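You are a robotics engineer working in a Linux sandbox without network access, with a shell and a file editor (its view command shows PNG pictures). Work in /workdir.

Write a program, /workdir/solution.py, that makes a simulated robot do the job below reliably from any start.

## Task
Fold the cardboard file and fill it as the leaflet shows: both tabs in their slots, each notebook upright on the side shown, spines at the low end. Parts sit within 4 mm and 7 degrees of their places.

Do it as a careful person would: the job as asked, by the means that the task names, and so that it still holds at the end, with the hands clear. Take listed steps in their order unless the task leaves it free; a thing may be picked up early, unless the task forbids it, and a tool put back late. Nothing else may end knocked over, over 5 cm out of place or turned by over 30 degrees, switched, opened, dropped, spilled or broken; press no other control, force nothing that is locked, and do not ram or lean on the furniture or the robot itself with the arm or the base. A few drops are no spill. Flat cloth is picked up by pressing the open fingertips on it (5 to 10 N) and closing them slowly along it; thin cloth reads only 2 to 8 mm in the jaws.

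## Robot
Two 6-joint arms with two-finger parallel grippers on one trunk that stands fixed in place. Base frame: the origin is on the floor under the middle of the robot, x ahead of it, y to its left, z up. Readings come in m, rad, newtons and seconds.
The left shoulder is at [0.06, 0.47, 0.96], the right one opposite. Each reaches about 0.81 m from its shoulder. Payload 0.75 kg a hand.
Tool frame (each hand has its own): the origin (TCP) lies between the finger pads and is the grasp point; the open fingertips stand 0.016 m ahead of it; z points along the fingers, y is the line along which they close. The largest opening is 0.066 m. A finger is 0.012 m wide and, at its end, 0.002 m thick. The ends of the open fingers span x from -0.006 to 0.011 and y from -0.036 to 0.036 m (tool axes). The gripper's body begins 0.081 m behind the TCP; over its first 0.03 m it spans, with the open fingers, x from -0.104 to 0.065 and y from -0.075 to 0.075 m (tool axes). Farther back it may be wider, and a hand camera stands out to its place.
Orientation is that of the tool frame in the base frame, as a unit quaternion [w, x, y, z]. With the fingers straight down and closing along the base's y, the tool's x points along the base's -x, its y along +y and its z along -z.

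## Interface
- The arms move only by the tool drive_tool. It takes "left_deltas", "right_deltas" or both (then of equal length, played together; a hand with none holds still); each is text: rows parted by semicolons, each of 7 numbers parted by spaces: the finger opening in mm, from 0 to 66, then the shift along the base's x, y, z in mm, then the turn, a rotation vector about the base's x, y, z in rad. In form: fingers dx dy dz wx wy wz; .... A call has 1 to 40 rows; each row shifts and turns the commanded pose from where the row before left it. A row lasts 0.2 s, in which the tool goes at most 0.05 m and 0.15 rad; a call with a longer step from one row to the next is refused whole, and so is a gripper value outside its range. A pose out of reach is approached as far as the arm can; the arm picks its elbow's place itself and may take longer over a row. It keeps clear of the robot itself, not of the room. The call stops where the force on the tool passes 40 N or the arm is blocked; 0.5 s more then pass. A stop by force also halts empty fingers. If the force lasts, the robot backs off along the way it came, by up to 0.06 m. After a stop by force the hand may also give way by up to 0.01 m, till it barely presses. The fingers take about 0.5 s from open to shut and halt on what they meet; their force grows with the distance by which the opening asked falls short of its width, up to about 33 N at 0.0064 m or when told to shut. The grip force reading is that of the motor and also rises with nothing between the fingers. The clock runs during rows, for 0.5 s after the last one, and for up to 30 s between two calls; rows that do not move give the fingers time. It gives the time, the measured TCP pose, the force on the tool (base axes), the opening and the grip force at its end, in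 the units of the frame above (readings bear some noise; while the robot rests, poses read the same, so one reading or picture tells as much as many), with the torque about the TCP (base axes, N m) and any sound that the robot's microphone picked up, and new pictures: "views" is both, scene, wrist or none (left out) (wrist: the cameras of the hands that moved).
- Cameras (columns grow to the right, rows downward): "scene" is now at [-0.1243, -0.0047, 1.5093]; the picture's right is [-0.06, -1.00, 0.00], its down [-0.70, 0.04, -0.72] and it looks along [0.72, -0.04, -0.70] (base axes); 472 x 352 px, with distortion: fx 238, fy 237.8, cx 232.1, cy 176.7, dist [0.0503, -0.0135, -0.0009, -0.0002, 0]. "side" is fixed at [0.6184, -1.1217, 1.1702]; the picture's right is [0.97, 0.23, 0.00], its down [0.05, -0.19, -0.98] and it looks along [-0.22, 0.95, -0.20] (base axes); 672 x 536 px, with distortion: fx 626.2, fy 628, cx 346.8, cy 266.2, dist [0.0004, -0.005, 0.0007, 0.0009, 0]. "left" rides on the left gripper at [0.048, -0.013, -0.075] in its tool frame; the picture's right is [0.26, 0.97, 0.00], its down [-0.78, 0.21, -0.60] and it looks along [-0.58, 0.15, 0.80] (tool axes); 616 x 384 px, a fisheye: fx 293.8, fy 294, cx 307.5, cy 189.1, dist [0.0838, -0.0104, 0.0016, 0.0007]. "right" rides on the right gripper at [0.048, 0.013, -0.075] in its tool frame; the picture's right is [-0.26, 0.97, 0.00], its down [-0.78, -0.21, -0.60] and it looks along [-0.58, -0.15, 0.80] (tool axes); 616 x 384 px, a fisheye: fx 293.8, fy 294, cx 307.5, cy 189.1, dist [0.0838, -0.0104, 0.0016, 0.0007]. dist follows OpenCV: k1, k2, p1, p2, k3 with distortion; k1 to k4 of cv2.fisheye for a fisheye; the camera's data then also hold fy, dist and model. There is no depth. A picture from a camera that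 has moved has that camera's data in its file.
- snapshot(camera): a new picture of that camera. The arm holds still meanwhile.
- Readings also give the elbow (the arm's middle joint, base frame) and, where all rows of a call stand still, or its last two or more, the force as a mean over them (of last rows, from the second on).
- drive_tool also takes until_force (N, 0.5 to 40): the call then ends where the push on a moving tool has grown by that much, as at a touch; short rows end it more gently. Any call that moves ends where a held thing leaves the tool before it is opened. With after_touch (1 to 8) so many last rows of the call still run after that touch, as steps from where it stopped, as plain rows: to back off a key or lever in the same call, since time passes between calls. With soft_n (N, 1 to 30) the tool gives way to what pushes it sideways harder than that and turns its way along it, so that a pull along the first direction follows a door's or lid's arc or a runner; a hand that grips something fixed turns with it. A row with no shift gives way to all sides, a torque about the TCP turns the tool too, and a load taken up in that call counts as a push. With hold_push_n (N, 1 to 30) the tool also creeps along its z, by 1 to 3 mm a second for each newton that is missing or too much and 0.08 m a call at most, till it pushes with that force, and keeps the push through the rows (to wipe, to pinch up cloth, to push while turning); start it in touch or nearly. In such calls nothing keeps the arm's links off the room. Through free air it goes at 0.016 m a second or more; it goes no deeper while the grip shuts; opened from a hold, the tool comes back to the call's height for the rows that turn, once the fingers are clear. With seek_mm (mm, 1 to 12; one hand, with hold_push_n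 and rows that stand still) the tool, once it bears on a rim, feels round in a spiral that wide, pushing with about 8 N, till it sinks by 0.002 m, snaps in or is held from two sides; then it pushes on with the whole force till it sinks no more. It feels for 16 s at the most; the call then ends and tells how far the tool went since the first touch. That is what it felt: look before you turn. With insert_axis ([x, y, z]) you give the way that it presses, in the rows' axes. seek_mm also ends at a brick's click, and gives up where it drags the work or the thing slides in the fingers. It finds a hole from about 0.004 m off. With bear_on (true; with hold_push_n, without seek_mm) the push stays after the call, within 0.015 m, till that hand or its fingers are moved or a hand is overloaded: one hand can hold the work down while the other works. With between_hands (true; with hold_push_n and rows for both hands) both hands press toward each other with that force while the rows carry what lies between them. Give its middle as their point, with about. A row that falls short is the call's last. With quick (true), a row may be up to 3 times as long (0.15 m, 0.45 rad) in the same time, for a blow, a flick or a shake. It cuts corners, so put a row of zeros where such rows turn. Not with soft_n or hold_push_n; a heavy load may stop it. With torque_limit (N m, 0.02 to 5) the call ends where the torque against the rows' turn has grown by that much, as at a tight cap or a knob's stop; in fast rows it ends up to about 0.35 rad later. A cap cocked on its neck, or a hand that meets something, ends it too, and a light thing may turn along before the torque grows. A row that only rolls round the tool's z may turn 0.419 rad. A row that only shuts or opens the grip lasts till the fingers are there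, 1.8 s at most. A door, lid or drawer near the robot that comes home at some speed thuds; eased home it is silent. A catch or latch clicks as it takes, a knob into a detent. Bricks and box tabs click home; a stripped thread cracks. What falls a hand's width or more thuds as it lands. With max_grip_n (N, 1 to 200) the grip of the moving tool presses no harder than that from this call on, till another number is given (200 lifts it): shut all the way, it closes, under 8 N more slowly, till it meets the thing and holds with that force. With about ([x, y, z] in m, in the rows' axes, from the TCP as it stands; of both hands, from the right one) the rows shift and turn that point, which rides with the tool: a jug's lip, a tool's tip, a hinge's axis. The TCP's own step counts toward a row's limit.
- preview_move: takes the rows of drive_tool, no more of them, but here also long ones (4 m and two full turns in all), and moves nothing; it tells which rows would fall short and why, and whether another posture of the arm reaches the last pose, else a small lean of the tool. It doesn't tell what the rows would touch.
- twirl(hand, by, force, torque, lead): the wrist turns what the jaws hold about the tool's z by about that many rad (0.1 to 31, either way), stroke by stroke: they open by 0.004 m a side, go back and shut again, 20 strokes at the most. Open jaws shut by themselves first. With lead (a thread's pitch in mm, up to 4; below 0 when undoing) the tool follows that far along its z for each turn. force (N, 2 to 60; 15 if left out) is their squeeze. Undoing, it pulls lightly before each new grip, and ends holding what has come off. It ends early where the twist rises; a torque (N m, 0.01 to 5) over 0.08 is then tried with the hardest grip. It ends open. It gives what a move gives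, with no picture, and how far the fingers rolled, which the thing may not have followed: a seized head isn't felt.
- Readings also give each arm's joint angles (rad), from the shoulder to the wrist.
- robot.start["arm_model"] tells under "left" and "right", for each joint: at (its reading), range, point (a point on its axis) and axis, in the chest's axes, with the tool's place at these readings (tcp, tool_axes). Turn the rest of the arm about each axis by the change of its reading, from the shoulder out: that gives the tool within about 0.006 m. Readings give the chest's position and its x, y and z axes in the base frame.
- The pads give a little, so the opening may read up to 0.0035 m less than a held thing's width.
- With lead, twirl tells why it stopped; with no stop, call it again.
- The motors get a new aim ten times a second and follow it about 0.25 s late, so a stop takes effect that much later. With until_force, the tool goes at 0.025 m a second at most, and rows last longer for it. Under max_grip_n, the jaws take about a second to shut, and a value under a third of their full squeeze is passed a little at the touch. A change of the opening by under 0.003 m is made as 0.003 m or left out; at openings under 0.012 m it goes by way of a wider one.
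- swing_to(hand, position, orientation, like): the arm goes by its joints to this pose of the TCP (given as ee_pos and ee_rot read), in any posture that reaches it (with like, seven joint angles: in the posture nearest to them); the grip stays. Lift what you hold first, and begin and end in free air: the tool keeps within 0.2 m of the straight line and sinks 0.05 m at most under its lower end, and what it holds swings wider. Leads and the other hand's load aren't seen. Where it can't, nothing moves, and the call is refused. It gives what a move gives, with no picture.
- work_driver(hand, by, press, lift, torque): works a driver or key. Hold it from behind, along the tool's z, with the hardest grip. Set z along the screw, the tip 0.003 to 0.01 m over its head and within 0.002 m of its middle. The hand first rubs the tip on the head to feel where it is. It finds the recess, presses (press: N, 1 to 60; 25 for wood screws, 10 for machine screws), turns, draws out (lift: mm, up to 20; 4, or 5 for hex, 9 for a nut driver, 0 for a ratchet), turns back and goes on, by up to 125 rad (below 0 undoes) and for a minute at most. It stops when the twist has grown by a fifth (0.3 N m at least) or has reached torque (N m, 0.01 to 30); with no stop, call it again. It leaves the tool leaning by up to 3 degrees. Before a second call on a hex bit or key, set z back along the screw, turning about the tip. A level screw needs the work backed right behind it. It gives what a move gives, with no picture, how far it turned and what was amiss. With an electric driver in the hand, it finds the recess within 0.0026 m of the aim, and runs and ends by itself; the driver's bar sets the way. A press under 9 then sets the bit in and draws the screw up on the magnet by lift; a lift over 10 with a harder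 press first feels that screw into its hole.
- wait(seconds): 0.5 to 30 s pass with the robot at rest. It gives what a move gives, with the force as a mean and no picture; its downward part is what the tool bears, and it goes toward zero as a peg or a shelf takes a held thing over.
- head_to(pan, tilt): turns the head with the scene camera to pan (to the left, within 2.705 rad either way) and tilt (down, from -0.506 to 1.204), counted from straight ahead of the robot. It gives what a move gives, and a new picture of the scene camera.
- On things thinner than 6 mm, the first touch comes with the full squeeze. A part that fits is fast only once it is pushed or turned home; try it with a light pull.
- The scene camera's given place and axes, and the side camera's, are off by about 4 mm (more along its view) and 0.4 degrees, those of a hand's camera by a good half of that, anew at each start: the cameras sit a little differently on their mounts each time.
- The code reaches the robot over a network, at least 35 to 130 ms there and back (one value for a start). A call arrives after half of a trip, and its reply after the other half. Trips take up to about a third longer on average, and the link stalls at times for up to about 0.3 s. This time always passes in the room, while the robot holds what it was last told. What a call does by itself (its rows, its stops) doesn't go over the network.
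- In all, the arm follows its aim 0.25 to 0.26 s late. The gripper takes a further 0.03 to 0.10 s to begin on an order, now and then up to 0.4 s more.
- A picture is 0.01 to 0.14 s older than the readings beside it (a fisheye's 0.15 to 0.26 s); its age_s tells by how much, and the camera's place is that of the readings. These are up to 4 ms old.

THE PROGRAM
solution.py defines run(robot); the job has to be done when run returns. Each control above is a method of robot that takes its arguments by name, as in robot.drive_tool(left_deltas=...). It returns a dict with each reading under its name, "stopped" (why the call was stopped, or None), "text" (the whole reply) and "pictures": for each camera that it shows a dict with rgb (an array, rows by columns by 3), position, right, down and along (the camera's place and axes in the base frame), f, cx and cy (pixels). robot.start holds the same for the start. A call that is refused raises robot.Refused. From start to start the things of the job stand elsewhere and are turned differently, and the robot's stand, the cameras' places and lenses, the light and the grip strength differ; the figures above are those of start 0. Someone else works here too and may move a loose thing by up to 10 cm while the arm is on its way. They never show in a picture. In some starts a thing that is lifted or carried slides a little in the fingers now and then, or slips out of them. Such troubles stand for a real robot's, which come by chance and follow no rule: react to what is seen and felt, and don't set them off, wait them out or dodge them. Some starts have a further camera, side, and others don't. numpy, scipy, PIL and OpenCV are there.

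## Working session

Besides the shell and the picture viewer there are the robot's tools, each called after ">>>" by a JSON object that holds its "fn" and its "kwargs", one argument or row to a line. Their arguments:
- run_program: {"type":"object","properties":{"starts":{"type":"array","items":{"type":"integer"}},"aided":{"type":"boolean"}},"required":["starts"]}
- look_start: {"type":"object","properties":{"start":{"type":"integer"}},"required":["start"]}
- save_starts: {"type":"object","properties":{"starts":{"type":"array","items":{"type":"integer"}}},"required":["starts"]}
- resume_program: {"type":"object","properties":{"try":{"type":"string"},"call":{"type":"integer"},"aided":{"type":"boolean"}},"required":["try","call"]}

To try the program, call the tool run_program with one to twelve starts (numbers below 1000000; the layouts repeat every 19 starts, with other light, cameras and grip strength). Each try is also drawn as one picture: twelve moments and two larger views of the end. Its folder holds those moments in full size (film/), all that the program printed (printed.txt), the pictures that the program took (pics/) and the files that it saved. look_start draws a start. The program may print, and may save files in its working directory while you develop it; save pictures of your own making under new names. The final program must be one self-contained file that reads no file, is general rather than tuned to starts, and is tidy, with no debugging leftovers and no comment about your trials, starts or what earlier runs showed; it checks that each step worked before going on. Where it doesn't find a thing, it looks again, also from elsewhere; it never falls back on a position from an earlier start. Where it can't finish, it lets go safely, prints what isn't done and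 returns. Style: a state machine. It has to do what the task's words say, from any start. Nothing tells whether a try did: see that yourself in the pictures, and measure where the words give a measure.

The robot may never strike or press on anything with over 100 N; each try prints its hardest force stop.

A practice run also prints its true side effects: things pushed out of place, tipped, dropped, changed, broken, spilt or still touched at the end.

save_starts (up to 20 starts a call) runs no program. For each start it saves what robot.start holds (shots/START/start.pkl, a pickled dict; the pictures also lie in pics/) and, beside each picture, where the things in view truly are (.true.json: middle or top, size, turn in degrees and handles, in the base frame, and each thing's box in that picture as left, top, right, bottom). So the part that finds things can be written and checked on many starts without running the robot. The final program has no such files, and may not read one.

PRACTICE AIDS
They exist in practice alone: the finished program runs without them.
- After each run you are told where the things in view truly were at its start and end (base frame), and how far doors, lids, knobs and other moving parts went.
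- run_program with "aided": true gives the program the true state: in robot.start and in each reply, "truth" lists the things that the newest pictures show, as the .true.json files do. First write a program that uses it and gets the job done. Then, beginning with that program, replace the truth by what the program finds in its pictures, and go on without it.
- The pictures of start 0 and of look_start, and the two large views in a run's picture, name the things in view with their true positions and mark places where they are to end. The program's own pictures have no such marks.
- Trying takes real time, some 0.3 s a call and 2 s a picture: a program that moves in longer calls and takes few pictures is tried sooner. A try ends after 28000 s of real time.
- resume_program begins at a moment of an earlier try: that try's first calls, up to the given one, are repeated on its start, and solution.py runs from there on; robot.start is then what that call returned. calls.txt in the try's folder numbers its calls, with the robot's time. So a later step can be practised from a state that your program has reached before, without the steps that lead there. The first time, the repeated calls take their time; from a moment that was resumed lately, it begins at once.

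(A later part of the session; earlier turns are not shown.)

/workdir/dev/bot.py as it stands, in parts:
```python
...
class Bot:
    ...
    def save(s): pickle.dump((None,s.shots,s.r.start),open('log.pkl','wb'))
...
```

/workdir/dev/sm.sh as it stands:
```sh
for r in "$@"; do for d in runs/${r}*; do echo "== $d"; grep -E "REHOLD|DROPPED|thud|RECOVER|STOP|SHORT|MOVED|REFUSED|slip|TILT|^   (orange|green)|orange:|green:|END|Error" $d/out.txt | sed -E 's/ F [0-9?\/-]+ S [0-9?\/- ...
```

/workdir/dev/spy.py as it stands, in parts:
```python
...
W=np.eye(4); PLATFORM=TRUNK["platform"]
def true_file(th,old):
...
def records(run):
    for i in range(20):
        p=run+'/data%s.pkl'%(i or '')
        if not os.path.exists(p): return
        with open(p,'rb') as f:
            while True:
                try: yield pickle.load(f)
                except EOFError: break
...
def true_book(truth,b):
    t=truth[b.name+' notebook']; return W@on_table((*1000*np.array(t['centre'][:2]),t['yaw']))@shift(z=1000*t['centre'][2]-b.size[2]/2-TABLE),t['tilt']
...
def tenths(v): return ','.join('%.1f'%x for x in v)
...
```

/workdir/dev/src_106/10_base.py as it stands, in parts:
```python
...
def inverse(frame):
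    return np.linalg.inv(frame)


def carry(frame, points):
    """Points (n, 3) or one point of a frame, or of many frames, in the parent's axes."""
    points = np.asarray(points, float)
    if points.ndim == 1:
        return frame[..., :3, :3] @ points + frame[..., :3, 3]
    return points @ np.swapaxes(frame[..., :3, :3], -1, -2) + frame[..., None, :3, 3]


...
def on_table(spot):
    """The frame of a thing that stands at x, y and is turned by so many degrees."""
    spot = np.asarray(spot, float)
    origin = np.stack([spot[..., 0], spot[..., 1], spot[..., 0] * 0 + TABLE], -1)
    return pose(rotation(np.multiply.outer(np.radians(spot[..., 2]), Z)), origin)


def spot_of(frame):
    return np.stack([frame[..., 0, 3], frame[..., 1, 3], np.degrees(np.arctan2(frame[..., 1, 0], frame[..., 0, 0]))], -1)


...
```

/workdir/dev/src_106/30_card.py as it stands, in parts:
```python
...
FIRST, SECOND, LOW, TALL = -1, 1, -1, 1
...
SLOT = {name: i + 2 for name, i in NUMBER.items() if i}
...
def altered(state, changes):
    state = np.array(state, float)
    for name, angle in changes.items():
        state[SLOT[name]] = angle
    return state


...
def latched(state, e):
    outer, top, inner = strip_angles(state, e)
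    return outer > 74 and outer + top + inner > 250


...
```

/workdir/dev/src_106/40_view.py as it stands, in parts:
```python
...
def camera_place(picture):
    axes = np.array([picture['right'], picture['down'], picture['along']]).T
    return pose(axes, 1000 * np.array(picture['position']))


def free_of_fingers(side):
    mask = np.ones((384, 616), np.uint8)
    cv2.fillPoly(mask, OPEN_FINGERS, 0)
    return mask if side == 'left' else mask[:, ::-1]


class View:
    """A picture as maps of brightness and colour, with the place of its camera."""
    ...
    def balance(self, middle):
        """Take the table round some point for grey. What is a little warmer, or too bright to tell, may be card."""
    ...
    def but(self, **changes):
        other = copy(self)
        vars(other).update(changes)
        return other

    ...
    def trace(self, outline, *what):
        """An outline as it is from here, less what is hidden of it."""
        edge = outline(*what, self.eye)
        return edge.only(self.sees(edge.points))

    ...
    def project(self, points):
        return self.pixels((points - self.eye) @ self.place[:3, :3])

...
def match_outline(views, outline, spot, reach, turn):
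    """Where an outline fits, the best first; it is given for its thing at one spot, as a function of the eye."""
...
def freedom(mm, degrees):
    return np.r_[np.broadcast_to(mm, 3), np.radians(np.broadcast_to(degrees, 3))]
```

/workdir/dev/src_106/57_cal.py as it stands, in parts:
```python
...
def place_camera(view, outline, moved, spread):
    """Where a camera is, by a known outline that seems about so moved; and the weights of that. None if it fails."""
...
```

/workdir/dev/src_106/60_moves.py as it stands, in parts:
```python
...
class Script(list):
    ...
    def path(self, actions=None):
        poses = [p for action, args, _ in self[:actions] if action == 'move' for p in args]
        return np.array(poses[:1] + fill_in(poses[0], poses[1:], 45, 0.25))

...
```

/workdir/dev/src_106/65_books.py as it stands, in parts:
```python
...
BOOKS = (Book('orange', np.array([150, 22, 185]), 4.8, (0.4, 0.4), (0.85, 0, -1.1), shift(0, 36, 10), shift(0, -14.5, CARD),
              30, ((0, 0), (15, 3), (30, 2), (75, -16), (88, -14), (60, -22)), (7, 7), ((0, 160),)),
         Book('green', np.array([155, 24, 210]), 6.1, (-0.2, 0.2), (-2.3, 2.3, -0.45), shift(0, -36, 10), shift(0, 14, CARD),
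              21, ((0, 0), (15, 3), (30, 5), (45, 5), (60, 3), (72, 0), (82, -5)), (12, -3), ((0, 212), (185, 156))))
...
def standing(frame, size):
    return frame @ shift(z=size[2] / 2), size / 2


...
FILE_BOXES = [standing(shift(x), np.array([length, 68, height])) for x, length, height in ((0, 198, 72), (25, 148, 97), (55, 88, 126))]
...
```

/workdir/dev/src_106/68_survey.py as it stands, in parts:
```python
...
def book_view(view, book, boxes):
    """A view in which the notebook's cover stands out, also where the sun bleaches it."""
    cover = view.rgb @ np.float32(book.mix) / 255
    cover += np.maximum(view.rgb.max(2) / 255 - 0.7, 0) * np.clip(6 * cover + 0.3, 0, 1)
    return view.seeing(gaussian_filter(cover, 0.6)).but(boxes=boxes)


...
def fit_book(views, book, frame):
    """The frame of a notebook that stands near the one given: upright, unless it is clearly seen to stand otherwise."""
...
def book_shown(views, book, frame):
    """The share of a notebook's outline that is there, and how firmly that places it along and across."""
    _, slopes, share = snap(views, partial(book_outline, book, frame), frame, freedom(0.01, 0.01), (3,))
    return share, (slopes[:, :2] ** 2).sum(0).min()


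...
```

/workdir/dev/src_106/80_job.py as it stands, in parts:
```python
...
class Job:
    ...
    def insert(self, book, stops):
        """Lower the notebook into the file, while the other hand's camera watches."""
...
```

```bash
cd /workdir && sh dev/sm.sh 105 | cut -c1-150 | head -150; nproc; free -g | head -2; df -h /workdir | tail -1
```

```text
== runs/105_start307
 73 lift first low ear:0(0.40) @366,338,-88 v4 STOP the force on the tool passed its limit at 40 N
 119 lift second low ear:0(0.27) @368,326,-87 v3 STOP the force on the tool passed its limit at 40 N
 185 lift second side:1(0.41) @368,164,-64 v3 slip
 230 slide l 360,200,-50 @362,199,-49 STOP the force on the tool passed its limit at 40 N
 569 latch low wall:0(0.39) @403,224,-70 slip slip slip click slip
 682 latch tall wall:0(0.25) @423,198,131 v4 slip click
 orange r2 err -0.1,0.0,-0.1 yaw 0.3 
 orange held2 @1.6,8.0,160.5 yaw 0.1 err 0.6,0.4,-0.5 yaw 0.4 
 orange held2 @0.1,5.3,150.5 yaw 0.1 err 0.7,0.6,0.3 yaw 0.2 (file err 0.1,0.2,0.7)
 orange l2 @0.7,-3.0,-0.5 yaw 0.1 err 0.5,0.7,0.4 yaw 0.2 (file err 0.4,-0.1,0.4)
 orange l2 @-1.5,-1.5,-0.5 yaw 0.0 err 0.5,0.9,0.4 yaw 0.0 (file err 0.6,0.0,0.5)
 845 orange:(15, 3),(0, 160),0(0.40) @259,19,100 (file err 0.4,0.4,0.2) (file err 0.3,-0.0,0.3)
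 orange l2 @-1.5,-1.5,-0.5 yaw 0.0 err 0.5,1.0,0.4 yaw 0.1 
 green r2 err 0.1,0.2,-1.6 yaw 0.2 
 green held2 @-184.8,13.4,156.0 yaw 0.0 tilt 1.0 err 2.0,0.3,0.3 yaw 0.3 
 green held2 @0.8,-5.1,150.0 yaw 0.1 tilt 1.0 err 0.8,0.4,-0.1 yaw -0.2 (file err 0.4,1.0,-0.1)
 green l2 @-2.5,-0.5,0.0 yaw 0.1 err 1.0,0.9,-0.3 yaw 0.2 (file err 0.5,-0.1,0.3)
 green l2 @-1.2,1.3,0.0 yaw 0.1 err 0.8,0.7,-0.5 yaw 0.2 (file err 0.5,-0.2,0.3)
 green l2 @-2.7,-1.5,0.0 yaw 0.1 err 1.6,0.5,-0.4 yaw 0.1 (file err 0.2,-0.0,0.2)
 975 green:(15, 3),(185, 156),0(0.46) @259,19,100 (file err 0.9,0.0,0.4) (file err 0.5,-0.3,0.3)
 orange l2 @-1.6,-1.6,-0.5 yaw 0.1 err 0.3,0.8,0.5 yaw 0.2 
 green l2 @-2.7,-1.5,0.0 yaw 0.1 err 0.6,0.6,-0.5 yaw -0.0 
END (look) sim 1853 real 2518 cpu 473
== runs/105_start308
 99 lift first side:1(0.46) @415,290,-108 v3 REFUSED swing_to it found no way there; nothing moved
 477 latch low wall:0(0.30) @506,199,-96 slip click
 583 latch tall wall:0(0.32) @407,143,120 slip slip slip slip click
 orange r3 err -0.0,0.5,-0.0 yaw -0.2 
 orange held2 @-0.5,7.6,160.5 yaw -0.0 err 0.2,0.4,-0.6 yaw -0.1 
 orange held2 @1.1,6.1,149.5 yaw -0.0 err -1.1,0.3,-1.4 yaw 0.4 (file err -0.0,-0.2,0.2)
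 orange l2 @2.1,1.7,-0.5 yaw 0.9 err -1.0,0.6,0.2 yaw -0.7 (file err -0.2,-0.1,0.4)
 orange l2 @1.9,0.6,-0.5 yaw 0.9 err 0.5,0.6,0.2 yaw -0.9 (file err -0.3,-0.1,0.2)
 orange l2 @-0.4,-0.9,-0.5 yaw 1.0 err 0.0,0.7,0.2 yaw -1.0 (file err 0.1,-0.2,-0.0)
 771 orange:(15, 3),(0, 160),0(0.40) @280,43,70 (file err 0.0,0.1,0.9) (file err -0.2,-0.1,0.2)
 orange l2 @-0.4,-0.9,-0.5 yaw 1.0 err 0.5,0.7,0.1 yaw -0.7 
 green r2 err 0.5,-0.1,-0.7 yaw -0.1 
 green held2 @0.1,13.4,207.0 yaw 1.0 err 1.1,0.8,0.6 yaw -0.2 
 green held2 @-0.4,-6.0,146.0 yaw -0.0 err -0.0,-0.0,-1.4 yaw 0.0 (file err -0.0,-0.3,0.3)
 green l2 @2.5,0.5,0.0 yaw 1.0 err -0.6,0.5,-0.6 yaw -0.3 (file err 0.2,-0.5,0.5)
 green l2 @0.5,3.0,0.0 yaw 1.0 err 0.1,0.3,-0.5 yaw -0.1 (file err 0.3,-0.0,0.4)
 green l2 @0.3,0.6,0.0 yaw 0.9 err -0.6,0.6,-0.5 yaw -0.4 (file err 0.1,0.2,0.5)
 900 green:(30, 5),(0, 212),0(0.44) @279,43,70 (file err 0.5,-0.4,-0.0) (file err -0.3,-0.1,0.2)
 orange l2 @-0.5,-1.0,-0.5 yaw 0.9 err -0.8,0.2,0.3 yaw -0.3 
 green l2 @0.3,0.6,0.0 yaw 0.9 err 0.8,0.6,-1.1 yaw -0.3 
END (look) sim 1674 real 2305 cpu 392
== runs/105_start311
 71 lift first low ear:0(0.38) @373,317,-78 v3 STOP the force on the tool passed its limit at 40 N
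 156 lift first low ear:2(0.41) @361,388,-89 STOP the force on the tool passed its limit at 40 N
 637 latch low wall:0(0.27) @407,262,-86 slip click
 778 latch tall wall:0(0.24) @404,162,120 slip slip click
 orange r2 err 0.4,-0.7,0.7 yaw -0.1 
 orange held2 @-1.1,8.3,160.5 yaw 0.2 err -0.1,0.2,-0.5 yaw 0.0 
 orange held2 @0.6,4.5,149.5 yaw 0.2 tilt 1.0 err -1.0,0.8,-1.1 yaw 0.4 (file err 0.2,-0.7,0.3)
 orange l2 @1.7,-0.8,-0.5 yaw 0.4 err 0.6,-0.1,0.2 yaw 0.1 (file err 0.3,-0.4,0.3)
 918 orange:(15, 3),(0, 160),0(0.39) @259,42,80 (file err -0.3,2.2,-0.9) (file err 0.6,-0.5,0.6)
 orange l2 @1.7,-0.8,-0.5 yaw 0.4 err -0.4,-0.0,-0.4 yaw 0.0 
 orange r2 err 0.6,-0.6,0.3 yaw 0.4 
 orange l2 @-1.0,-2.3,-0.5 yaw -0.6 err 0.3,0.9,0.2 yaw -0.5 
 orange l2 @-1.0,-2.3,-0.5 yaw -0.6 err 0.2,1.1,-0.2 yaw -0.2 
 orange r2 err -0.8,0.5,0.2 yaw -0.6 
 orange l2 @0.8,3.5,-0.5 yaw -0.8 err 0.5,-0.0,0.1 yaw 0.1 
 orange l2 @-2.1,-0.1,-0.5 yaw 0.2 err -0.6,0.5,0.1 yaw 0.5 (file err 0.2,-1.2,0.4)
 orange l2 @0.6,-0.6,-0.5 yaw 0.2 err -0.6,0.5,0.0 yaw -0.0 (file err 0.4,-0.8,0.8)
 orange l2 @0.6,-0.6,-0.5 yaw 0.2 err 0.3,0.7,-0.1 yaw -0.2 
 green r2 err -0.3,-0.7,0.1 yaw -0.2 
 green held2 @1.8,14.8,212.0 yaw 0.2 tilt 1.0 err -0.8,1.1,-0.9 yaw 0.2 
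 green held2 @2.4,-5.4,151.0 yaw 0.2 err -0.3,0.4,-0.9 yaw -0.4 (file err -0.1,0.1,-0.0)
 green l2 @1.2,1.5,0.0 yaw 0.2 err -0.0,-0.1,-0.9 yaw 0.3 (file err 0.3,-0.2,0.3)
 green l2 @1.6,-0.5,0.0 yaw 0.2 err 0.1,0.6,-0.8 yaw 0.2 (file err 0.2,-0.8,0.0)
1165 green:(30, 5),(0, 212),0(0.47) @259,44,80 (file err 0.5,-0.1,0.4) (file err 0.5,-0.2,0.3)
 orange l2 @0.7,-0.6,-0.5 yaw 0.2 err 0.0,0.8,0.1 yaw -0.4 
 green l2 @1.6,-0.5,0.0 yaw 0.2 err -0.2,0.0,-1.0 yaw 0.3 
END (look) sim 2218 real 2908 cpu 560
== runs/105_start314
 519 latch low wall:0(0.38) @385,123,-110 slip slip click
 633 latch tall wall:0(0.36) @443,181,120 slip slip click
 orange r2 err -0.2,1.3,-0.1 yaw 0.2 
 orange held2 @2.0,10.7,160.5 yaw -0.4 err -0.3,0.3,-0.2 yaw 0.2 
 orange held2 @-0.3,5.5,148.5 yaw 0.6 tilt 1.0 err -0.4,0.0,-1.9 yaw -0.4 (file err -0.2,-0.6,0.4)
 orange l3 @0.2,-0.9,-0.5 yaw 0.6 err 0.1,0.2,0.3 yaw -0.4 (file err -0.0,0.1,-0.2 v4)
 782 orange:(15, 3),(0, 160),0(0.40) @338,2,70 (file err 0.1,-0.7,0.7) (file err -0.1,-0.4,0.5)
 orange l2 @0.2,-0.9,-0.5 yaw 0.6 err 0.6,0.1,-0.5 yaw -0.4 
 green r2 err 0.3,-0.4,-0.8 yaw -0.0 
 green held2 @1.5,12.7,212.0 yaw 0.6 err -1.3,-0.4,-1.6 yaw 0.3 
 green held2 @2.8,-5.0,152.0 yaw -0.4 err -0.3,1.1,-0.7 yaw 0.5 (file err -0.3,-0.4,0.1)
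 green l2 @-0.3,0.3,0.0 yaw 0.6 err 0.7,-0.1,-0.8 yaw -0.2 (file err -0.0,-0.3,0.3)
 873 green:(30, 5),(0, 212),0(0.51) @338,2,70 (file err -0.2,-0.4,0.2) (file err 0.1,-0.2,0.2)
 orange l4 @0.2,-1.0,-0.5 yaw 0.6 err 4.9,-0.1,0.4 yaw 0.1 
 green l2 @-0.3,0.3,0.0 yaw 0.6 err 0.1,0.2,-1.6 yaw -0.3 
 green r2 err 0.7,0.3,-1.3 yaw -0.1 UNLOAD STOP
 orange l2 @0.2,-1.0,-0.5 yaw 0.6 err 0.6,-0.2,-0.3 yaw -0.5 
 green r2 err -1.0,0.1,-0.6 yaw 0.1 
 green held2 @-185.9,10.6,154.0 yaw 0.6 tilt 1.0 err -2.6,-2.0,-3.4 yaw -0.6 
 green held2 @3.9,-2.4,153.0 yaw 0.6 err -1.1,-0.5,-1.2 yaw -0.3 (file err -0.4,0.1,0.3)
 green l2 @1.3,-1.3,0.0 yaw 0.6 err -0.5,0.2,-1.0 yaw 0.3 (file err 0.1,-0.6,0.5)
1025 green:(30, 5),(185, 156),0(0.61) @338,2,70 v3 (file err -0.1,-0.8,0.4 v3) (file err 0.2,-0.2,-0.0)
 orange l4 @0.1,-1.0,-0.5 yaw 0.6 err -0.0,0.2,-0.3 yaw -0.3 
 green l2 @1.3,-1.3,0.0 yaw 0.6 err -0.2,0.5,-1.0 yaw 0.3 
END (look) sim 1965 real 2585 cpu 493
== runs/105_start316
 496 latch low wall:0(0.43) @410,201,-80 slip slip slip click
 orange r2 err -0.6,0.7,0.2 yaw 0.2 
 orange held2 @0.6,8.9,157.5 yaw -0.6 err -0.3,1.3,0.4 yaw -0.3 
 orange held2 @-0.8,5.6,149.5 yaw 0.4 err -0.2,0.9,-1.9 yaw -0.8 (file err -0.1,0.2,-0.1)
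 orange held2 @1.2,5.9,153.5 yaw 0.4 tilt 1.0 err -0.2,1.0,-0.6 yaw -0.6 (file err 0.0,-0.1,-0.1)
 orange l2 @-0.3,-0.4,-0.5 yaw 0.4 err -0.0,1.7,0.3 yaw -0.7 (file err 0.3,-0.0,-0.2)
 767 orange:(15, 3),(0, 160),0(0.40) @301,20,80 (file err 0.1,0.7,0.1) (file err 0.3,0.5,0.2)
 orange l2 @-0.3,-0.4,-0.5 yaw 0.4 err 0.1,1.4,-0.3 yaw -0.1 
 green r2 err -1.2,0.5,-0.8 yaw -0.3 
 green held2 @1.0,14.0,212.0 yaw 0.4 err -0.1,0.2,-0.9 yaw -0.1 
 green held2 @0.1,-3.4,153.0 yaw 0.4 err -0.3,1.0,-0.7 yaw -0.7 (file err 0.1,0.9,-0.3)
 green l2 @2.0,2.0,0.0 yaw -0.6 err 0.3,1.0,-0.2 yaw -0.2 (file err 0.5,0.1,-0.1)
 green l2 @0.5,-0.3,0.0 yaw 0.4 err 0.5,1.1,-0.7 yaw -0.5 (file err 0.6,0.8,-0.3)
 875 green:(30, 5),(0, 212),0(0.52) @301,20,80 (file err 0.0,0.8,0.1) (file err 0.6,0.4,-0.3)
 orange l2 @-0.3,-0.4,-0.5 yaw 0.4 err -0.3,1.1,0.6 yaw -0.2 
 green l2 @0.5,-0.3,0.0 yaw 0.4 err 0.2,0.5,-1.1 yaw -0.2 
END (look) sim 1681 real 2354 cpu 415
== runs/105_start320
 143 lift second side:4(0.27) @404,161,-81 MOVED? RECOVER(what the hand came for does not look as it did)
 294 raise second side:4(0.26) @459,147,-10 slip
 605 latch low wall:0(0.44) @323,99,-100 slip click
 696 latch tall wall:6(0.38) @323,98,-100 slip click
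 orange r4 err -0.7,0.2,0.2 yaw 0.2 
 orange held2 @-0.2,5.1,158.5 yaw -0.3 err -0.1,-1.2,-0.6 yaw -0.6 
 orange held2 @-0.7,8.3,147.5 yaw 0.7 tilt 1.0 err -0.3,-0.9,0.3 yaw -0.4 (file err 0.1,0.5,-0.1)
 orange l2 @0.4,2.0,-0.5 yaw 0.7 err 1.1,-0.1,0.7 yaw -0.6 (file err -0.3,0.8,-0.0)
 orange l3 @-0.2,4.3,-0.5 yaw -0.2 err 0.9,1.7,0.8 yaw 1.1 (file err -0.9,0.1,-0.5)
 orange l2 @-1.6,3.8,-0.5 yaw 1.2 err 0.4,-1.7,0.3 yaw -0.5 (file err -0.5,0.4,-0.2 v3)
 orange l2 @-0.4,5.2,-0.5 yaw 0.4 err -0.0,-0.8,0.4 yaw -0.7 (file err -1.0,-0.2,0.1)
 orange l2 @-0.8,2.2,-0.5 yaw -0.6 err 0.4,-0.7,0.3 yaw -0.3 (file err -0.6,0.8,-0.0)
 929 orange:(88, -14),(0, 160),0(0.36) @377,17,8 (file err 1.0,1.3,0.0) (file err -0.8,0.6,0.0)
 orange l2 @-0.8,2.2,-0.5 yaw -0.6 err 1.2,-0.1,0.1 yaw 0.3 
 green r4 FAILED 
 952 (look) @377,17,8 (file err 0.4,1.3,0.1) RECOVER(the green notebook is not where it should be)
 orange l2 @-0.8,2.2,-0.5 yaw -0.6 err 2.6,2.1,-2.7 yaw 1.8 
 orange r2 err 1.1,1.0,-1.8 yaw 0.3 
 orange l2 @-2.0,1.3,-0.5 yaw 0.4 err 0.3,-0.7,0.4 yaw -0.3 
 orange l2 @-2.0,1.3,-0.5 yaw 0.4 err 0.0,-1.1,0.9 yaw 0.0 
 green r2 err -0.6,0.6,-1.1 yaw 0.2 
 green held2 @0.1,12.9,210.0 yaw 0.4 err 0.3,-0.4,0.2 yaw -0.5 
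 green held2 @-0.4,-3.2,144.0 yaw 0.4 tilt 1.0 err 0.2,-0.0,0.9 yaw -0.1 (file err -0.6,0.5,0.2)
 green l2 @-1.4,3.0,0.0 yaw 0.4 err 0.6,-0.3,-0.3 yaw -0.2 (file err -0.9,-0.0,0.3)
 green l2 @-2.7,1.2,0.0 yaw 0.4 err 0.3,-0.6,-0.1 yaw -0.6 (file err -0.6,0.1,-0.0)
1099 green:(60, 3),(0, 212),2(0.35) @377,17,8 (file err -0.9,0.2,-0.0) (file err -0.8,0.4,0.2)
 orange l4 @-2.0,1.3,-0.5 yaw 0.4 err -1.4,-1.3,0.5 yaw 0.1 
 green l2 @-2.7,1.2,0.0 yaw 0.4 err -1.1,0.7,-0.2 yaw -0.3 
 green r2 err -0.6,-0.5,-0.5 yaw -0.6 
 green l2 @-1.2,0.3,0.0 yaw -0.7 err 0.5,-1.3,-0.4 yaw -0.1 
 green l2 @-1.2,3.5,0.0 yaw -0.1 err 0.9,0.1,-0.3 yaw 0.1 (file err 0.4,1.6,0.1)
2
               total        used        free      shared  buff/cache   available
Mem:               3           0           3           0           0           3
/dev/vda        252G  9.9G   72G  13% /
```

```bash
cd /workdir && ls runs/106_start413/pics/*.png | awk -F/ '{print $4}' | tr '\n' ' ' | tail -c 1500; echo; cat runs/106_start413/pics/924_left.json; echo; sed -n 1,218p src/55_arm.py | grep -n "def look" -A14; grep -n "def camera" -A6 src/55_arm.py; sed -n 1,187p src/30_card.py
```

```text
t.png 344_left.png 346_left.png 347_scene.png 350_left.png 363_left.png 365_left.png 367_scene.png 369_left.png 381_left.png 383_left.png 384_scene.png 387_left.png 400_left.png 402_left.png 403_scene.png 406_left.png 419_left.png 421_left.png 422_scene.png 425_left.png 439_left.png 441_left.png 443_left.png 445_left.png 446_scene.png 448_left.png 460_left.png 462_left.png 464_left.png 465_scene.png 468_left.png 494_left.png 496_left.png 498_left.png 500_left.png 501_scene.png 503_left.png 543_left.png 545_left.png 546_scene.png 550_right.png 577_left.png 579_left.png 580_scene.png 583_left.png 594_left.png 596_left.png 597_scene.png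 600_left.png 650_left.png 652_left.png 653_scene.png 656_left.png 671_left.png 673_left.png 674_scene.png 677_left.png 691_left.png 693_left.png 694_scene.png 697_left.png 707_left.png 709_left.png 710_scene.png 714_right.png 717_right.png 720_right.png 723_right.png 739_left.png 742_left.png 746_left.png 748_left.png 753_left.png 756_left.png 759_left.png 762_left.png 782_left.png 785_left.png 788_left.png 790_left.png 799_left.png 802_left.png 804_left.png 806_left.png 808_left.png 810_left.png 811_scene.png 815_right.png 817_right.png 820_right.png 836_left.png 838_left.png 840_left.png 843_left.png 849_left.png 852_left.png 855_left.png 858_left.png 879_left.png 882_left.png 884_left.png 887_left.png 898_left.png 901_left.png 903_left.png 906_left.png 915_left.png 918_left.png 922_left.png 924_left.png 926_left.png 930_left.png 931_scene.png 
{"position": [0.4573, 0.175, 1.1291], "right": [-0.742, -0.5238, 0.4183], "down": [-0.5834, 0.8119, -0.0181], "along": [-0.3302, -0.2575, -0.9081], "f": 293.8, "cx": 307.5, "cy": 189.1, "fy": 294.0, "dist": [0.0838, -0.0104, 0.0016, 0.0007], "model": "fisheye", "age_s": 0.226}
215:    def look(self):
216-        """A picture of the hand's camera; the fingers must be wide open."""
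217-        self.grip(WIDE, views='wrist')
218-        return View(self.reply['pictures'][self.side], self.camera(self.joints), self.lens.usable)
63:    def camera(self, joints, errors=None):
64-        reach = self.reach if errors is None else Reach(self.side, errors)
65-        return reach.tip(joints) @ inverse(TIP) @ self.mount @ twist(reach.errors[12:])
66-
67-    def boxes(self, tip):
68-        """Boxes round the fingers, the hand and the links, with the fingertips at some pose."""
69-        _, axes, points = chain(self.side, self.nearest(tip))

# ---------------------------------------------------------------- the file
# Its frame: the origin under the middle of the floor, x to the tall end, y to the second side.
# Its state: x, y and turn on the table, then the angle of each crease.

FIRST, SECOND, LOW, TALL = -1, 1, -1, 1
CARD = 3.0
Panel = namedtuple('Panel', 'parent point axis outline')
WALL_X = {TALL: (97.2, 218.1, 225.0, 343.8), LOW: (97.2, 155.4, 162.2, 218.3)}
EAR_X, EAR_TIP, SIDE_Y = 94.0, 121.5, 31.5


def band(x0, x1, w0, w1):
    return np.array([(x0, -w0), (x1, -w1), (x1, w1), (x0, w0)])


def side_top(x):
    return min(152.7, 89.3 + (x + EAR_X) * 63.4 / 152.5)


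def cut_blank():
    panels = {'floor': Panel(None, None, None, band(-97.2, 97.2, SIDE_Y, SIDE_Y))}
    for s in (FIRST, SECOND):
        outline = [(-EAR_X, SIDE_Y), (-EAR_X, 89.3), (58.5, 152.7), (EAR_X, 152.7), (EAR_X, SIDE_Y)]
        panels['side', s] = Panel('floor', (0, s * SIDE_Y, CARD / 2), s * X, np.array(outline) * (1, s))
        for e, root, tip in ((LOW, 87.5, 75.5), (TALL, 149.5, 138.7)):
            outline = [(EAR_X, 35), (EAR_X, root), (EAR_TIP, tip), (EAR_TIP, 39), (EAR_TIP - 4, 35)]
            panels['ear', s, e] = Panel(('side', s), (e * EAR_X, 0, CARD / 2), -e * Y, np.array(outline) * (e, s))
    for e, x in WALL_X.items():
        parent = 'floor'
        for i, (part, w0, w1) in enumerate((('outer', 33, 33), ('top', 28.7, 28.7), ('inner', 28.8, 25.6))):
            panels[part, e] = Panel(parent, (e * x[i], 0, CARD / 2), -e * Y, band(e * x[i], e * x[i + 1], w0, w1))
            parent = part, e
    return panels


PANELS = cut_blank()
NUMBER = {name: i for i, name in enumerate(PANELS)}
SLOT = {name: i + 2 for name, i in NUMBER.items() if i}


def lineage(name):
    return [] if name == 'floor' else lineage(PANELS[name].parent) + [name]


def altered(state, changes):
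    state = np.array(state, float)
    for name, angle in changes.items():
        state[SLOT[name]] = angle
    return state


def strip_angles(state, e):
    return state[[SLOT[part, e] for part in ('outer', 'top', 'inner')]]


def curled_over(state, e):
    return strip_angles(state, e)[1:].sum() > 66


def latched(state, e):
    outer, top, inner = strip_angles(state, e)
    return outer > 74 and outer + top + inner > 250


def panel_frame(name, state):
    """Takes a point of the flat blank to where this panel has it, in the file's frame."""
    frame = HERE
    for link in lineage(name):
        frame = frame @ hinge(PANELS[link].point, PANELS[link].axis, state[..., SLOT[link]])
    return frame


def panel_frames(state):
    """The frames of all panels in the base frame: (..., panels, 4, 4)."""
    frames = {'floor': on_table(state[..., :3])}
    for name, slot in SLOT.items():
        panel = PANELS[name]
        frames[name] = frames[panel.parent] @ hinge(panel.point, panel.axis, state[..., slot])
    return np.stack(list(frames.values()), -3)


def edges_of(outline):
    """Start, direction, outward normal and length of each edge of a convex outline."""
    for a, b in zip(outline, np.roll(outline, -1, 0)):
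        along = unit(b - a)
        out = np.array([along[1], -along[0]])
        yield a, along, out * np.sign(out @ (a - outline.mean(0))), np.linalg.norm(b - a)


def model_blank(spacing=4.0):
    """Points along all edges with their outward normals and panels, and the faces of each panel."""
    points, normals, owners, faces = [], [], [], []
    for i, panel in enumerate(PANELS.values()):
        planes = [(0, 0, -1, 0), (0, 0, 1, -CARD)]
        for a, along, out, length in edges_of(panel.outline):
            planes.append((*out, 0, -out @ a))
            n = int((length - 3) / spacing)
            for t in (np.arange(n) - (n - 1) / 2) * spacing + length / 2:
                points.append((*(a + t * along), CARD / 2))
                normals.append((*out, 0))
                owners.append(i)
        faces.append((planes + planes[2:])[:7])
    return np.array(points), np.array(normals), np.array(owners), np.array(faces, float)


EDGE_POINTS, EDGE_NORMALS, EDGE_PANEL, FACES = model_blank()
MOVED_BY = np.array([[link in lineage(name) for link in SLOT] for name in PANELS])
HINGE_POINTS = np.array([PANELS[name].point for name in SLOT])
HINGE_AXES = np.array([PANELS[name].axis for name in SLOT])


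def each(frames, points, w=1):
    """Row by row, points (w=1) or directions (w=0) carried by their own frames."""
    return (frames[..., :3, :3] @ points[..., None])[..., 0] + w * frames[..., :3, 3]


def shape_of(state):
    """Points all over the file, in its own frame."""
    frames = panel_frames(np.r_[0, 0, 0, state[3:]])
    corners = [carry(frame, np.insert(panel.outline, 2, CARD / 2, 1)) for frame, panel in zip(frames, PANELS.values())]
    return np.vstack([*corners, each(frames[EDGE_PANEL], EDGE_POINTS)[::8]]) - TABLE * Z


def card_distance(state, points):
    """How far points of the base frame are from each panel: (..., panels)."""
    planes = FACES @ inverse(panel_frames(state))
    out = np.maximum(np.tensordot(points, planes[..., :3], (-1, -1)) + planes[..., 3], 0)
    return np.hypot(out[..., :2].max(-1), out[..., 2:].max(-1))


def cast(frames, eye, rays):
    """The first panel that each unit ray meets (-1 for none), and how far away."""
    planes = (FACES @ inverse(frames)).reshape(-1, 4)
    slope = (planes[:, :3] @ rays.T).reshape(len(PANELS), 7, -1)
    t = -(planes @ np.append(eye, 1)).reshape(-1, 7, 1) / np.where(slope == 0, 1e-9, slope)
    enter, leave = np.where(slope < 0, t, 0).max(1), np.where(slope >= 0, t, np.inf).min(1)
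    depth = np.where(enter < leave, enter, np.inf)
    return np.where(np.isfinite(depth.min(0)), depth.argmin(0), -1), depth.min(0)


FREE_EDGE = (card_distance(np.zeros(15), EDGE_POINTS + TABLE * Z) < 0.5).sum(1) == 1
SHOULDER_EDGE = np.isin(EDGE_PANEL, [NUMBER['top', e] for e in (LOW, TALL)]) & ~FREE_EDGE


class Contour(namedtuple('Contour', 'points across rim panel outer foot')):
    """Points round the faces that show.

    Rim is the width of the cut beside them. Outer ones have no card behind; at a wall's foot they lie in its shade.
    """

    def only(self, which):
        return Contour(*[part[which] for part in self])


def contour(state, eye):
    frames = panel_frames(state)
    own = frames[EDGE_PANEL]
    points, out, face = each(own, EDGE_POINTS), each(own, EDGE_NORMALS, 0), own[:, :3, 2]
    face = face * np.sign((face * (eye - points)).sum(1))[:, None]
    across = unit(np.cross(np.cross(face, out), points - eye))
    across *= np.sign((across * out).sum(1))[:, None]
    points, rim = points + CARD / 2 * face, CARD * np.maximum(-(across * face).sum(1), 0)
    far = np.linalg.norm(points - eye, axis=1)
    _, depth = cast(frames, eye, unit(points - 0.3 * across - eye))
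    behind, depth_behind = cast(frames, eye, unit(points + (rim + np.where(FREE_EDGE, 3, 1))[:, None] * across - eye))
    inner = (behind != EDGE_PANEL) & (depth_behind > far + np.where(FREE_EDGE, 6, 20))
    inner |= SHOULDER_EDGE & (abs((frames[behind, :3, 2] * face).sum(1)) < 0.5)
    foot = ~FREE_EDGE & (points[:, 2] < TABLE + 5)
    beyond = rim * np.where(FREE_EDGE, 0.5 * (behind >= 0), 1)
    edge = Contour(points + beyond[:, None] * across, across, rim - beyond, EDGE_PANEL, behind < 0, foot)
    return edge.only((depth > far - 5) & (edge.outer | inner))


def state_slopes(state, edge):
    """How far each edge point moves across itself for a unit change of each figure of the state."""
    frames = panel_frames(state)
    pivots = np.vstack([frames[0, :3, 3], each(frames[1:], HINGE_POINTS)])
    axes = np.vstack([Z, each(frames[1:], HINGE_AXES, 0)])
    slopes = np.radians(turning(edge, axes, pivots))
    slopes[:, 1:] *= MOVED_BY[edge.panel]
    return np.hstack([edge.across[:, :2], slopes])


def turning(edge, axes, pivots):
    return (np.cross(axes, edge.points[:, None] - pivots) * edge.across[:, None]).sum(-1)
```

```bash
cd /workdir && cat > dev/a413.py <<'EOF'
import sys,json; sys.path.insert(0,'/workdir/dev')
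from spy import *
from PIL import Image
run=sys.argv[1]; spot=np.array(sys.argv[2].split(','),float); groups=[g.split(',') for g in sys.argv[3:]]
st=np.zeros(15); st[:3]=spot
for s in (FIRST,SECOND): st[SLOT['side',s]]=90.5
for e in (LOW,TALL):
    st=altered(st,{('outer',e):90,('top',e):89,('inner',e):90,('ear',FIRST,e):89.5,('ear',SECOND,e):89.5})
def load(n):
    p=json.load(open(f'{run}/pics/{n}_left.json')); p['rgb']=np.array(Image.open(f'{run}/pics/{n}_left.png').convert('RGB'))
    return View(p,camera_place(p),free_of_fingers('left')).balance(spot[:2])
place=lambda b:on_table(spot)@b.place
tiles=[]
for g in groups:
    views=[]; books=BOOKS if int(g[0])>860 else BOOKS[:1]
    boxes=[standing(place(b),b.size) for b in books]
    for n in g:
        v=load(n).but(boxes=boxes); outl=partial(contour,st)
        moved=on_table(match_outline([v],outl,spot,48,9)[0])@inverse(on_table(spot))
        r=place_camera(v,outl,moved,freedom(30,5))
        if r is None: print(n,'fail'); continue
        v=v.but(place=r[0]); views.append(v)
    for b in books:
        fb=[(on_table(spot)@f,h) for f,h in [(inverse(on_table(spot))@x,h) for x,h in []]]
        bx=[standing(place(o),o.size) for o in books if o is not b]+[(on_table(spot)@f,h) for f,h in FILE_BOXES]
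        ic=[book_view(v,b,bx) for v in views]; F=fit_book(ic,b,place(b))
        print(g,b.name,tenths(spot_of(inverse(place(b))@F)),tenths(book_shown(ic,b,F)))
    for v in views:
        im=cv2.resize(v.rgb,None,fx=2,fy=2)
        for p in v.project(v.trace(contour,st).points): cv2.circle(im,tuple(np.int32(p*2+.5)),1,(255,0,255),-1)
        c=np.int32(v.project(carry(on_table(spot),[(0,0,100)]))[0]*2); im=np.pad(im,((300,300),(300,300),(0,0)))
        tiles.append(im[c[1]+300-260:c[1]+300+260,c[0]+300-260:c[0]+300+260])
while len(tiles)%3: tiles.append(tiles[0]*0)
Image.fromarray(np.vstack([np.hstack(tiles[i:i+3]) for i in range(max(0,len(tiles)-6),len(tiles),3)])).save('dev/a413.png')
EOF
python3 dev/a413.py runs/106_start413 365,17,120 782,785,788,790 799,802 804,806 808,810 879,882 884,887 898,901 903,906 915,918 922,924 926,930
```

```text
788 fail
['782', '785', '788', '790'] orange 0.2,-1.7,0.2 0.8,64.5
799 fail
802 failTraceback (most recent call last):
  File "/workdir/dev/a413.py", line 26, in <module>
    ic=[book_view(v,b,bx) for v in views]; F=fit_book(ic,b,place(b))
                                             ~~~~~~~~^^^^^^^^^^^^^^^
  File "/workdir/dev/sol.py", line 1864, in fit_book
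    upright, _, share = max(fit(shift(z=frame[2, 3] - TABLE), freedom((6, 6, 0.3), (0.1, 0.1, 4))), key=lambda fit: len(fit[1]))
                            ~~~^^^^^^^^^^^^^^^^^^^^^^^^^^^^^^^^^^^^^^^^^^^^^^^^^^^^^^^^^^^^^^^^^^^
  File "/workdir/dev/sol.py", line 1860, in fit
    matched = match_outline(views, partial(book_outline, book, on_table(spot) @ stance), spot, 32, 12)[0]
              ~~~~~~~~~~~~~^^^^^^^^^^^^^^^^^^^^^^^^^^^^^^^^^^^^^^^^^^^^^^^^^^^^^^^^^^^^^^^^^^^^^^^^^^^
  File "/workdir/dev/sol.py", line 551, in match_outline
    sparse = max(len(edge.points) for edge in edges) // 120
             ~~~^^^^^^^^^^^^^^^^^^^^^^^^^^^^^^^^^^^^
ValueError: max() iterable argument is empty
```

```bash
cd /workdir && sed -i 's/^    for b in books:$/    for b in books if views else ():/' dev/a413.py && python3 dev/a413.py runs/106_start413 365,17,120 782,785,788,790 799,802 804,806 808,810 879,882 884,887 898,901 903,906 915,918 922,924 926,930
```

```text
788 fail
['782', '785', '788', '790'] orange 0.2,-1.7,0.2 0.8,64.5
799 fail
802 fail
['804', '806'] orange -3.3,-9.0,4.3 0.7,19.8
['808', '810'] orange 0.6,-5.2,0.9 0.8,76.5
['879', '882'] orange -0.1,-0.7,0.7 0.7,13.0
['879', '882'] green 2.4,3.4,-1.5 0.7,52.6
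['884', '887'] orange -0.2,-1.4,1.0 0.5,9.6
['884', '887'] green 3.0,1.3,-0.3 0.8,38.7
['898', '901'] orange -0.6,-1.4,0.3 0.7,10.3
['898', '901'] green -0.1,0.8,-1.3 0.9,38.0
['903', '906'] orange 0.3,-2.2,-1.1 0.7,28.0
['903', '906'] green -2.1,-1.8,-0.3 0.8,32.1
918 fail
['915', '918'] orange 0.0,-1.9,0.4 0.9,8.4
['915', '918'] green 8.5,-2.1,0.6 0.7,5.8
['922', '924'] orange 4.7,-1.0,-0.1 0.6,36.9
['922', '924'] green 4.3,-0.9,-0.7 0.6,22.5
['926', '930'] orange 1.3,-0.8,0.4 0.8,46.6
['926', '930'] green 0.9,-0.2,-0.3 0.9,76.7
```

View /workdir/dev/a413.png

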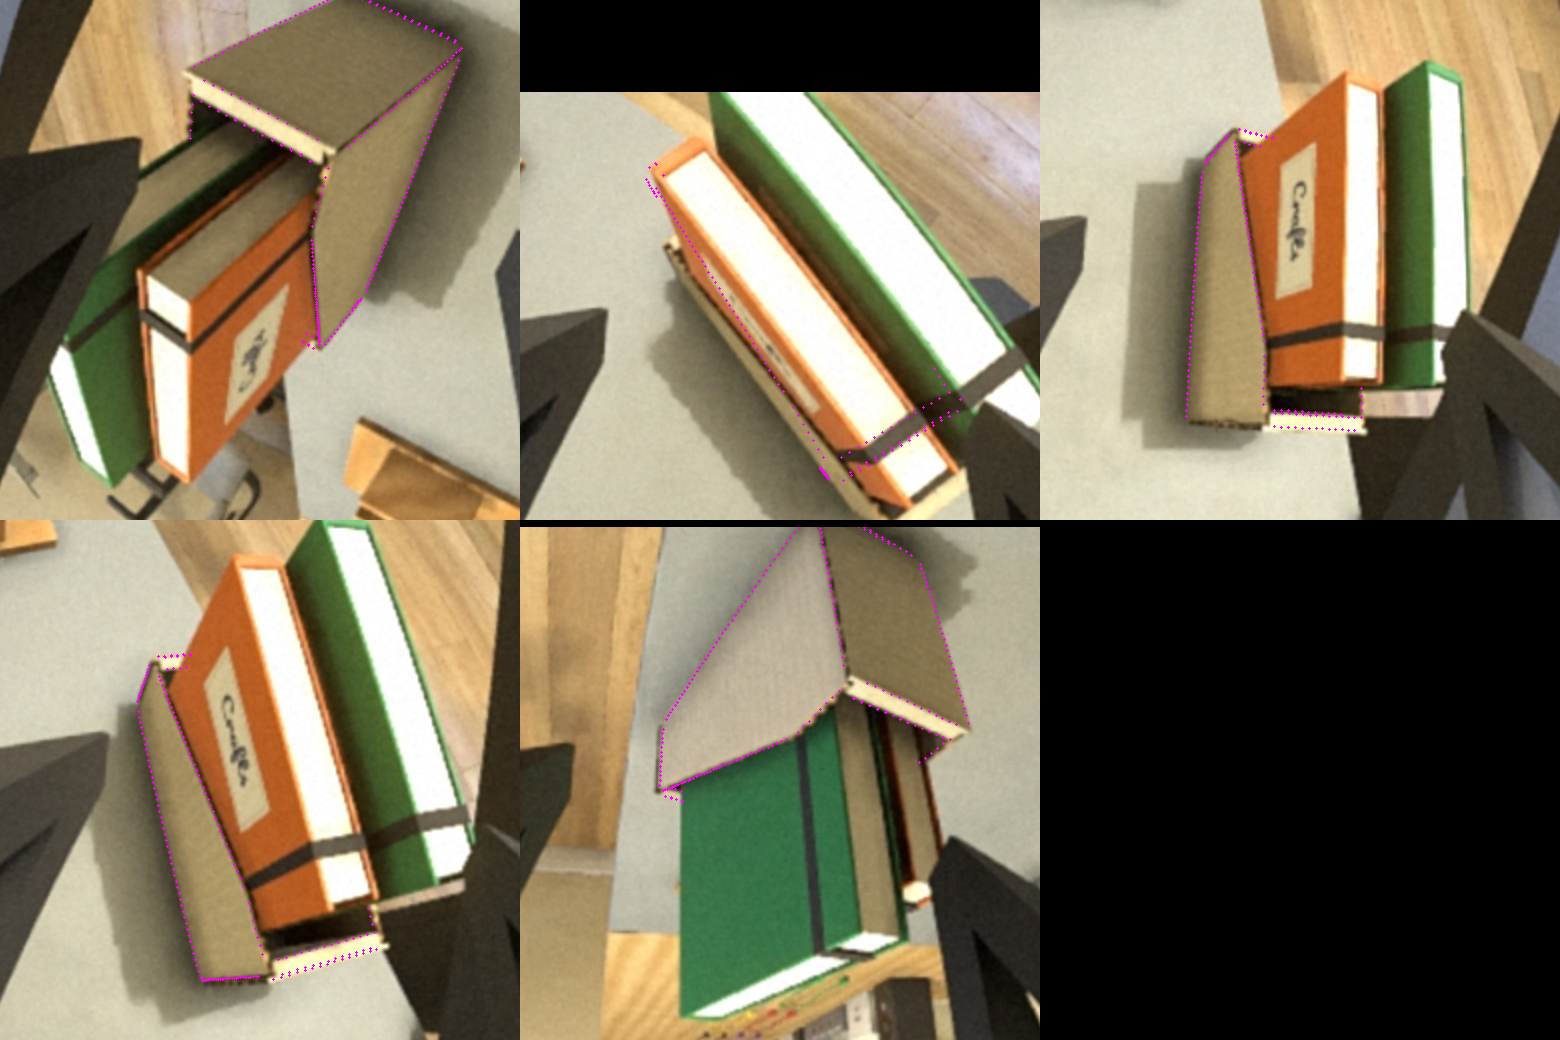

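```bash
cd /workdir && cat > dev/rel0.py <<'EOF'
"""collect inspections with filed notebooks"""
import sys; sys.path.insert(0,'/workdir/dev')
from spy import *
out=[]
for run in sorted(glob.glob('runs/09[4-9]*')+glob.glob('runs/10[0-5]*')):
    cur=None; last=None; Wm=None
    for kind,d in records(run):
        if kind=='W': Wm=d['W']
        if kind=='file':
            if last is not None and last['side']=='left' and not last['held'] and cur is None or (cur is not None and False):
                pass
        if kind in('file','book'):
            d['kind']=kind; d['run']=run; d['W']=Wm
            if kind=='book' or (d['found'] is not None and latched(d['found'],LOW) and latched(d['found'],TALL)): out.append(d)
pickle.dump(out,open('dev/rel.pkl','wb'))
from itertools import groupby
for run,g in groupby(out,lambda d:d['run']):
    print(run[5:],''.join(('F' if len(d['creases']) or True else 'f') if d['kind']=='file' else ('h' if d['held'] else d['book'][0] if d['side']=='left' else 'r') for d in g))
EOF
python3 dev/rel0.py; ls -la dev/rel.pkl
```

```text
094_start244 FFFFrFrFrFrFrFrF
094_start247 FFFFrhFhFoFForhFhFgFFog
094_start248 FFFFrhFhFoFoFForForForhFhFhFhFForForForForForFo
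094_start256 FFFrhFhFoFoFForhFhFgFgFFog
095_start211 FFFFrhFhFoFForhFhFgFFog
095_start233 FFFFrhFhFoFForhFhFgFFog
095_start234 FFFFrhFhFoFForhFhFgFgFFog
095_start235 FFFFrhFhFoFoFoFForhFhFgFFog
096_start236 FFFFrhFhFoFoFForForForForForForFo
096_start238 FFF
096_start239 FFFFrhFhFoFoFForhFhFgFgFgFFog
096_start240 FFFFrhFhFoFoFForhFhFgFFog
097_start257 FFFFFrhFhFoFForhFhFgFgFgFgFFog
097_start260 FFFFrhFhFoFoFForhFhFgFFog
097_start261 FFFFrhFhFoFoFForhFhFgFgFFog
097_start264 FFFFrhFhFoFForhFhFgFgFgFFog
097_start267 FFFFrhFhFoFForhFhFgFgFFog
098_start255 FFFFrhFhFoFForoFForhFhFgFFogr
098_start262 FFFFrhFhFoFForhFhFgFFogr
098_start265 FFFFrhFhFoFForhFhFgFFog
099_start274 FFFFFrhFhFoFoFoFForhFhFgFFogrForoFForhFhFgFFog
099_start279 FFFFrhFhFoFForhFhFgFFog
099_start281 FFFFrhFhFoFoFoFForhFhFhFgFgFFogrForoFoFForhFhFgFForForhFhFgFFog
099_start301 FFFFrhFhFhFoFForhFhFgFgFFog
101_start289 FFFFrh
101_start298 FFFFrFrhFhFoFForForhFhFgFFog
101_start299 FFFFrFrhFhFoFoFForForForhFhFgFFog
101_start305 FFFFrFrhFhFoFoFForForhFhFgFgFFog
102_start306 FFFFrFrhFhFoFoFoFoFoFForForhFhFgFgFgFFog
102_start309 FFFFFrhFhFoFForhFhFgFFog
102_start310 FFFFFrFrhFhFoFoFoFForForhFhFgFFog
102_start315 FFFFrhFhFoFoFForhFhFgFgFgFFog
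105_start307 FFFFrhFhFoFoFForhFhFgFgFgFFog
105_start308 FFFFrhFhFoFoFoFForhFhFgFgFgFFog
105_start311 FFFFrhFhFoFForoFForoFoFoFForhFhFgFgFFog
105_start314 FFFFrhFhFoFForhFhFgFFogrForhFhFgFFog
105_start316 FFFFrhFhFhFoFForhFhFgFgFFog
105_start320 FFFFFrhFhFoFoFoFoFoFForForoFForhFhFgFgFFogrgFgFgFgFgFFog
105_start321 FFFFrhFhFoFoFoFForhFhFgFgFFog
105_start323 FFFFrhFhFoFForhFhFgFgFgFFog
-rw-r--r-- 1 agent agent 824955124 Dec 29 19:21 dev/rel.pkl
```

```bash
cd /workdir && cat > dev/rel1.py <<'EOF'
import sys; sys.path.insert(0,'/workdir/dev')
from spy import *
from itertools import groupby
R=pickle.load(open('dev/rel.pkl','rb')); BK={b.name:b for b in BOOKS}; S=[]
for run,g in groupby(R,lambda d:d['run']):
    g=list(g); code=''.join('F' if d['kind']=='file' else ('h' if d['held'] else d['book'][0] if d['side']=='left' else 'r') for d in g)
    i=0
    while i<len(g):
        part=None
        if code[i:i+2]=='hF': i+=2; continue
        if code[i:i+3]=='Fog': part,kind=g[i:i+3],'end'
        elif code[i:i+2]=='Fo': part,kind=g[i:i+2],'one'
        elif code[i:i+2] in('oF','gF'): part,kind=g[i:i+2],'seat'
        if part is None: i+=1; continue
        i+=len(part)
        if any(d['found'] is None for d in part): continue
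        f=[d for d in part if d['kind']=='file'][0]; bs=[d for d in part if d['kind']=='book']
        truth=part[-1]['truth']; W[:]=f['W']; tf=true_file(truth,f['true'])[0]
        rel={d['book']:inverse(on_table(tf[:3])@BK[d['book']].place)@true_book(truth,BK[d['book']])[0] for d in bs}
        if any(abs(r[:2,3]).max()>12 for r in rel.values()): continue
        S.append(dict(run=run[5:],kind=kind,file={k:f[k] for k in('views','found','boxes','guesses','before')},tf=tf,rel=rel,books=[{k:d[k] for k in('views','book','frame','found','boxes','arm','filed')} for d in bs],tilt={d['book']:true_book(truth,BK[d['book']])[1] for d in bs}))
pickle.dump(S,open('dev/rel1.pkl','wb'))
for kind in('seat','one','end'):
  for name in BK:
    E=[];FE=[];N=[]
    for s in S:
        for d in s['books']:
            if s['kind']==kind and d['book']==name:
                m=inverse(on_table(s['file']['found'][:3])@BK[name].place)@d['found']; E.append(spot_of(m)-spot_of(s['rel'][name])); FE.append(spot_of(inverse(on_table(s['tf'][:3]))@on_table(s['file']['found'][:3]))); N.append(s['run'])
    if E:
        E=np.array(E); FE=np.array(FE); h=np.hypot(*E[:,:2].T)
        print(kind,name,len(E),'mean',tenths(E.mean(0)),'sd',np.round(E.std(0),2).tolist(),'file',tenths(FE.mean(0)),np.round(FE.std(0),2).tolist(),'worst',[(N[i],tenths(E[i,:2])) for i in np.argsort(-h)[:5]])
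EOF
python3 dev/rel1.py; rm dev/rel.pkl
```

```text
seat orange 77 mean 0.0,0.5,-0.4 sd [0.77, 0.75, 0.48] file -0.0,-0.1,0.2 [0.46, 0.7, 0.33] worst [('105_start320', '2.1,-0.1'), ('105_start320', '1.5,1.4'), ('102_start310', '0.8,1.8'), ('102_start309', '-0.8,1.8'), ('105_start320', '1.3,-1.4')]
seat green 72 mean 0.0,0.4,2.1 sd [0.72, 0.97, 20.97] file 0.1,0.0,0.1 [0.48, 0.82, 0.27] worst [('099_start301', '-1.1,3.1'), ('105_start320', '0.1,-2.9'), ('102_start306', '2.0,1.6'), ('105_start320', '-0.0,-2.3'), ('102_start315', '1.1,1.8')]
one orange 69 mean 0.2,0.2,-0.1 sd [0.78, 1.38, 0.54] file -0.1,0.2,0.1 [0.43, 0.92, 0.32] worst [('105_start320', '3.8,8.3'), ('094_start248', '-1.5,3.0'), ('105_start311', '0.1,-2.2'), ('099_start274', '-1.4,-1.3'), ('098_start255', '0.5,1.8')]
end orange 39 mean 0.0,0.2,-0.0 sd [1.17, 0.95, 0.4] file -0.0,-0.2,0.1 [0.48, 0.88, 0.26] worst [('105_start314', '5.1,0.3'), ('101_start298', '-1.1,2.1'), ('095_start233', '-1.7,1.5'), ('101_start299', '1.9,-1.0'), ('101_start305', '1.6,-1.2')]
end green 39 mean 0.1,0.4,4.4 sd [0.6, 0.94, 28.51] file -0.0,-0.2,0.1 [0.48, 0.88, 0.26] worst [('097_start257', '0.6,2.1'), ('097_start267', '0.9,-1.8'), ('102_start309', '0.3,1.9'), ('098_start255', '1.1,-1.3'), ('097_start260', '-0.9,-1.5')]
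```

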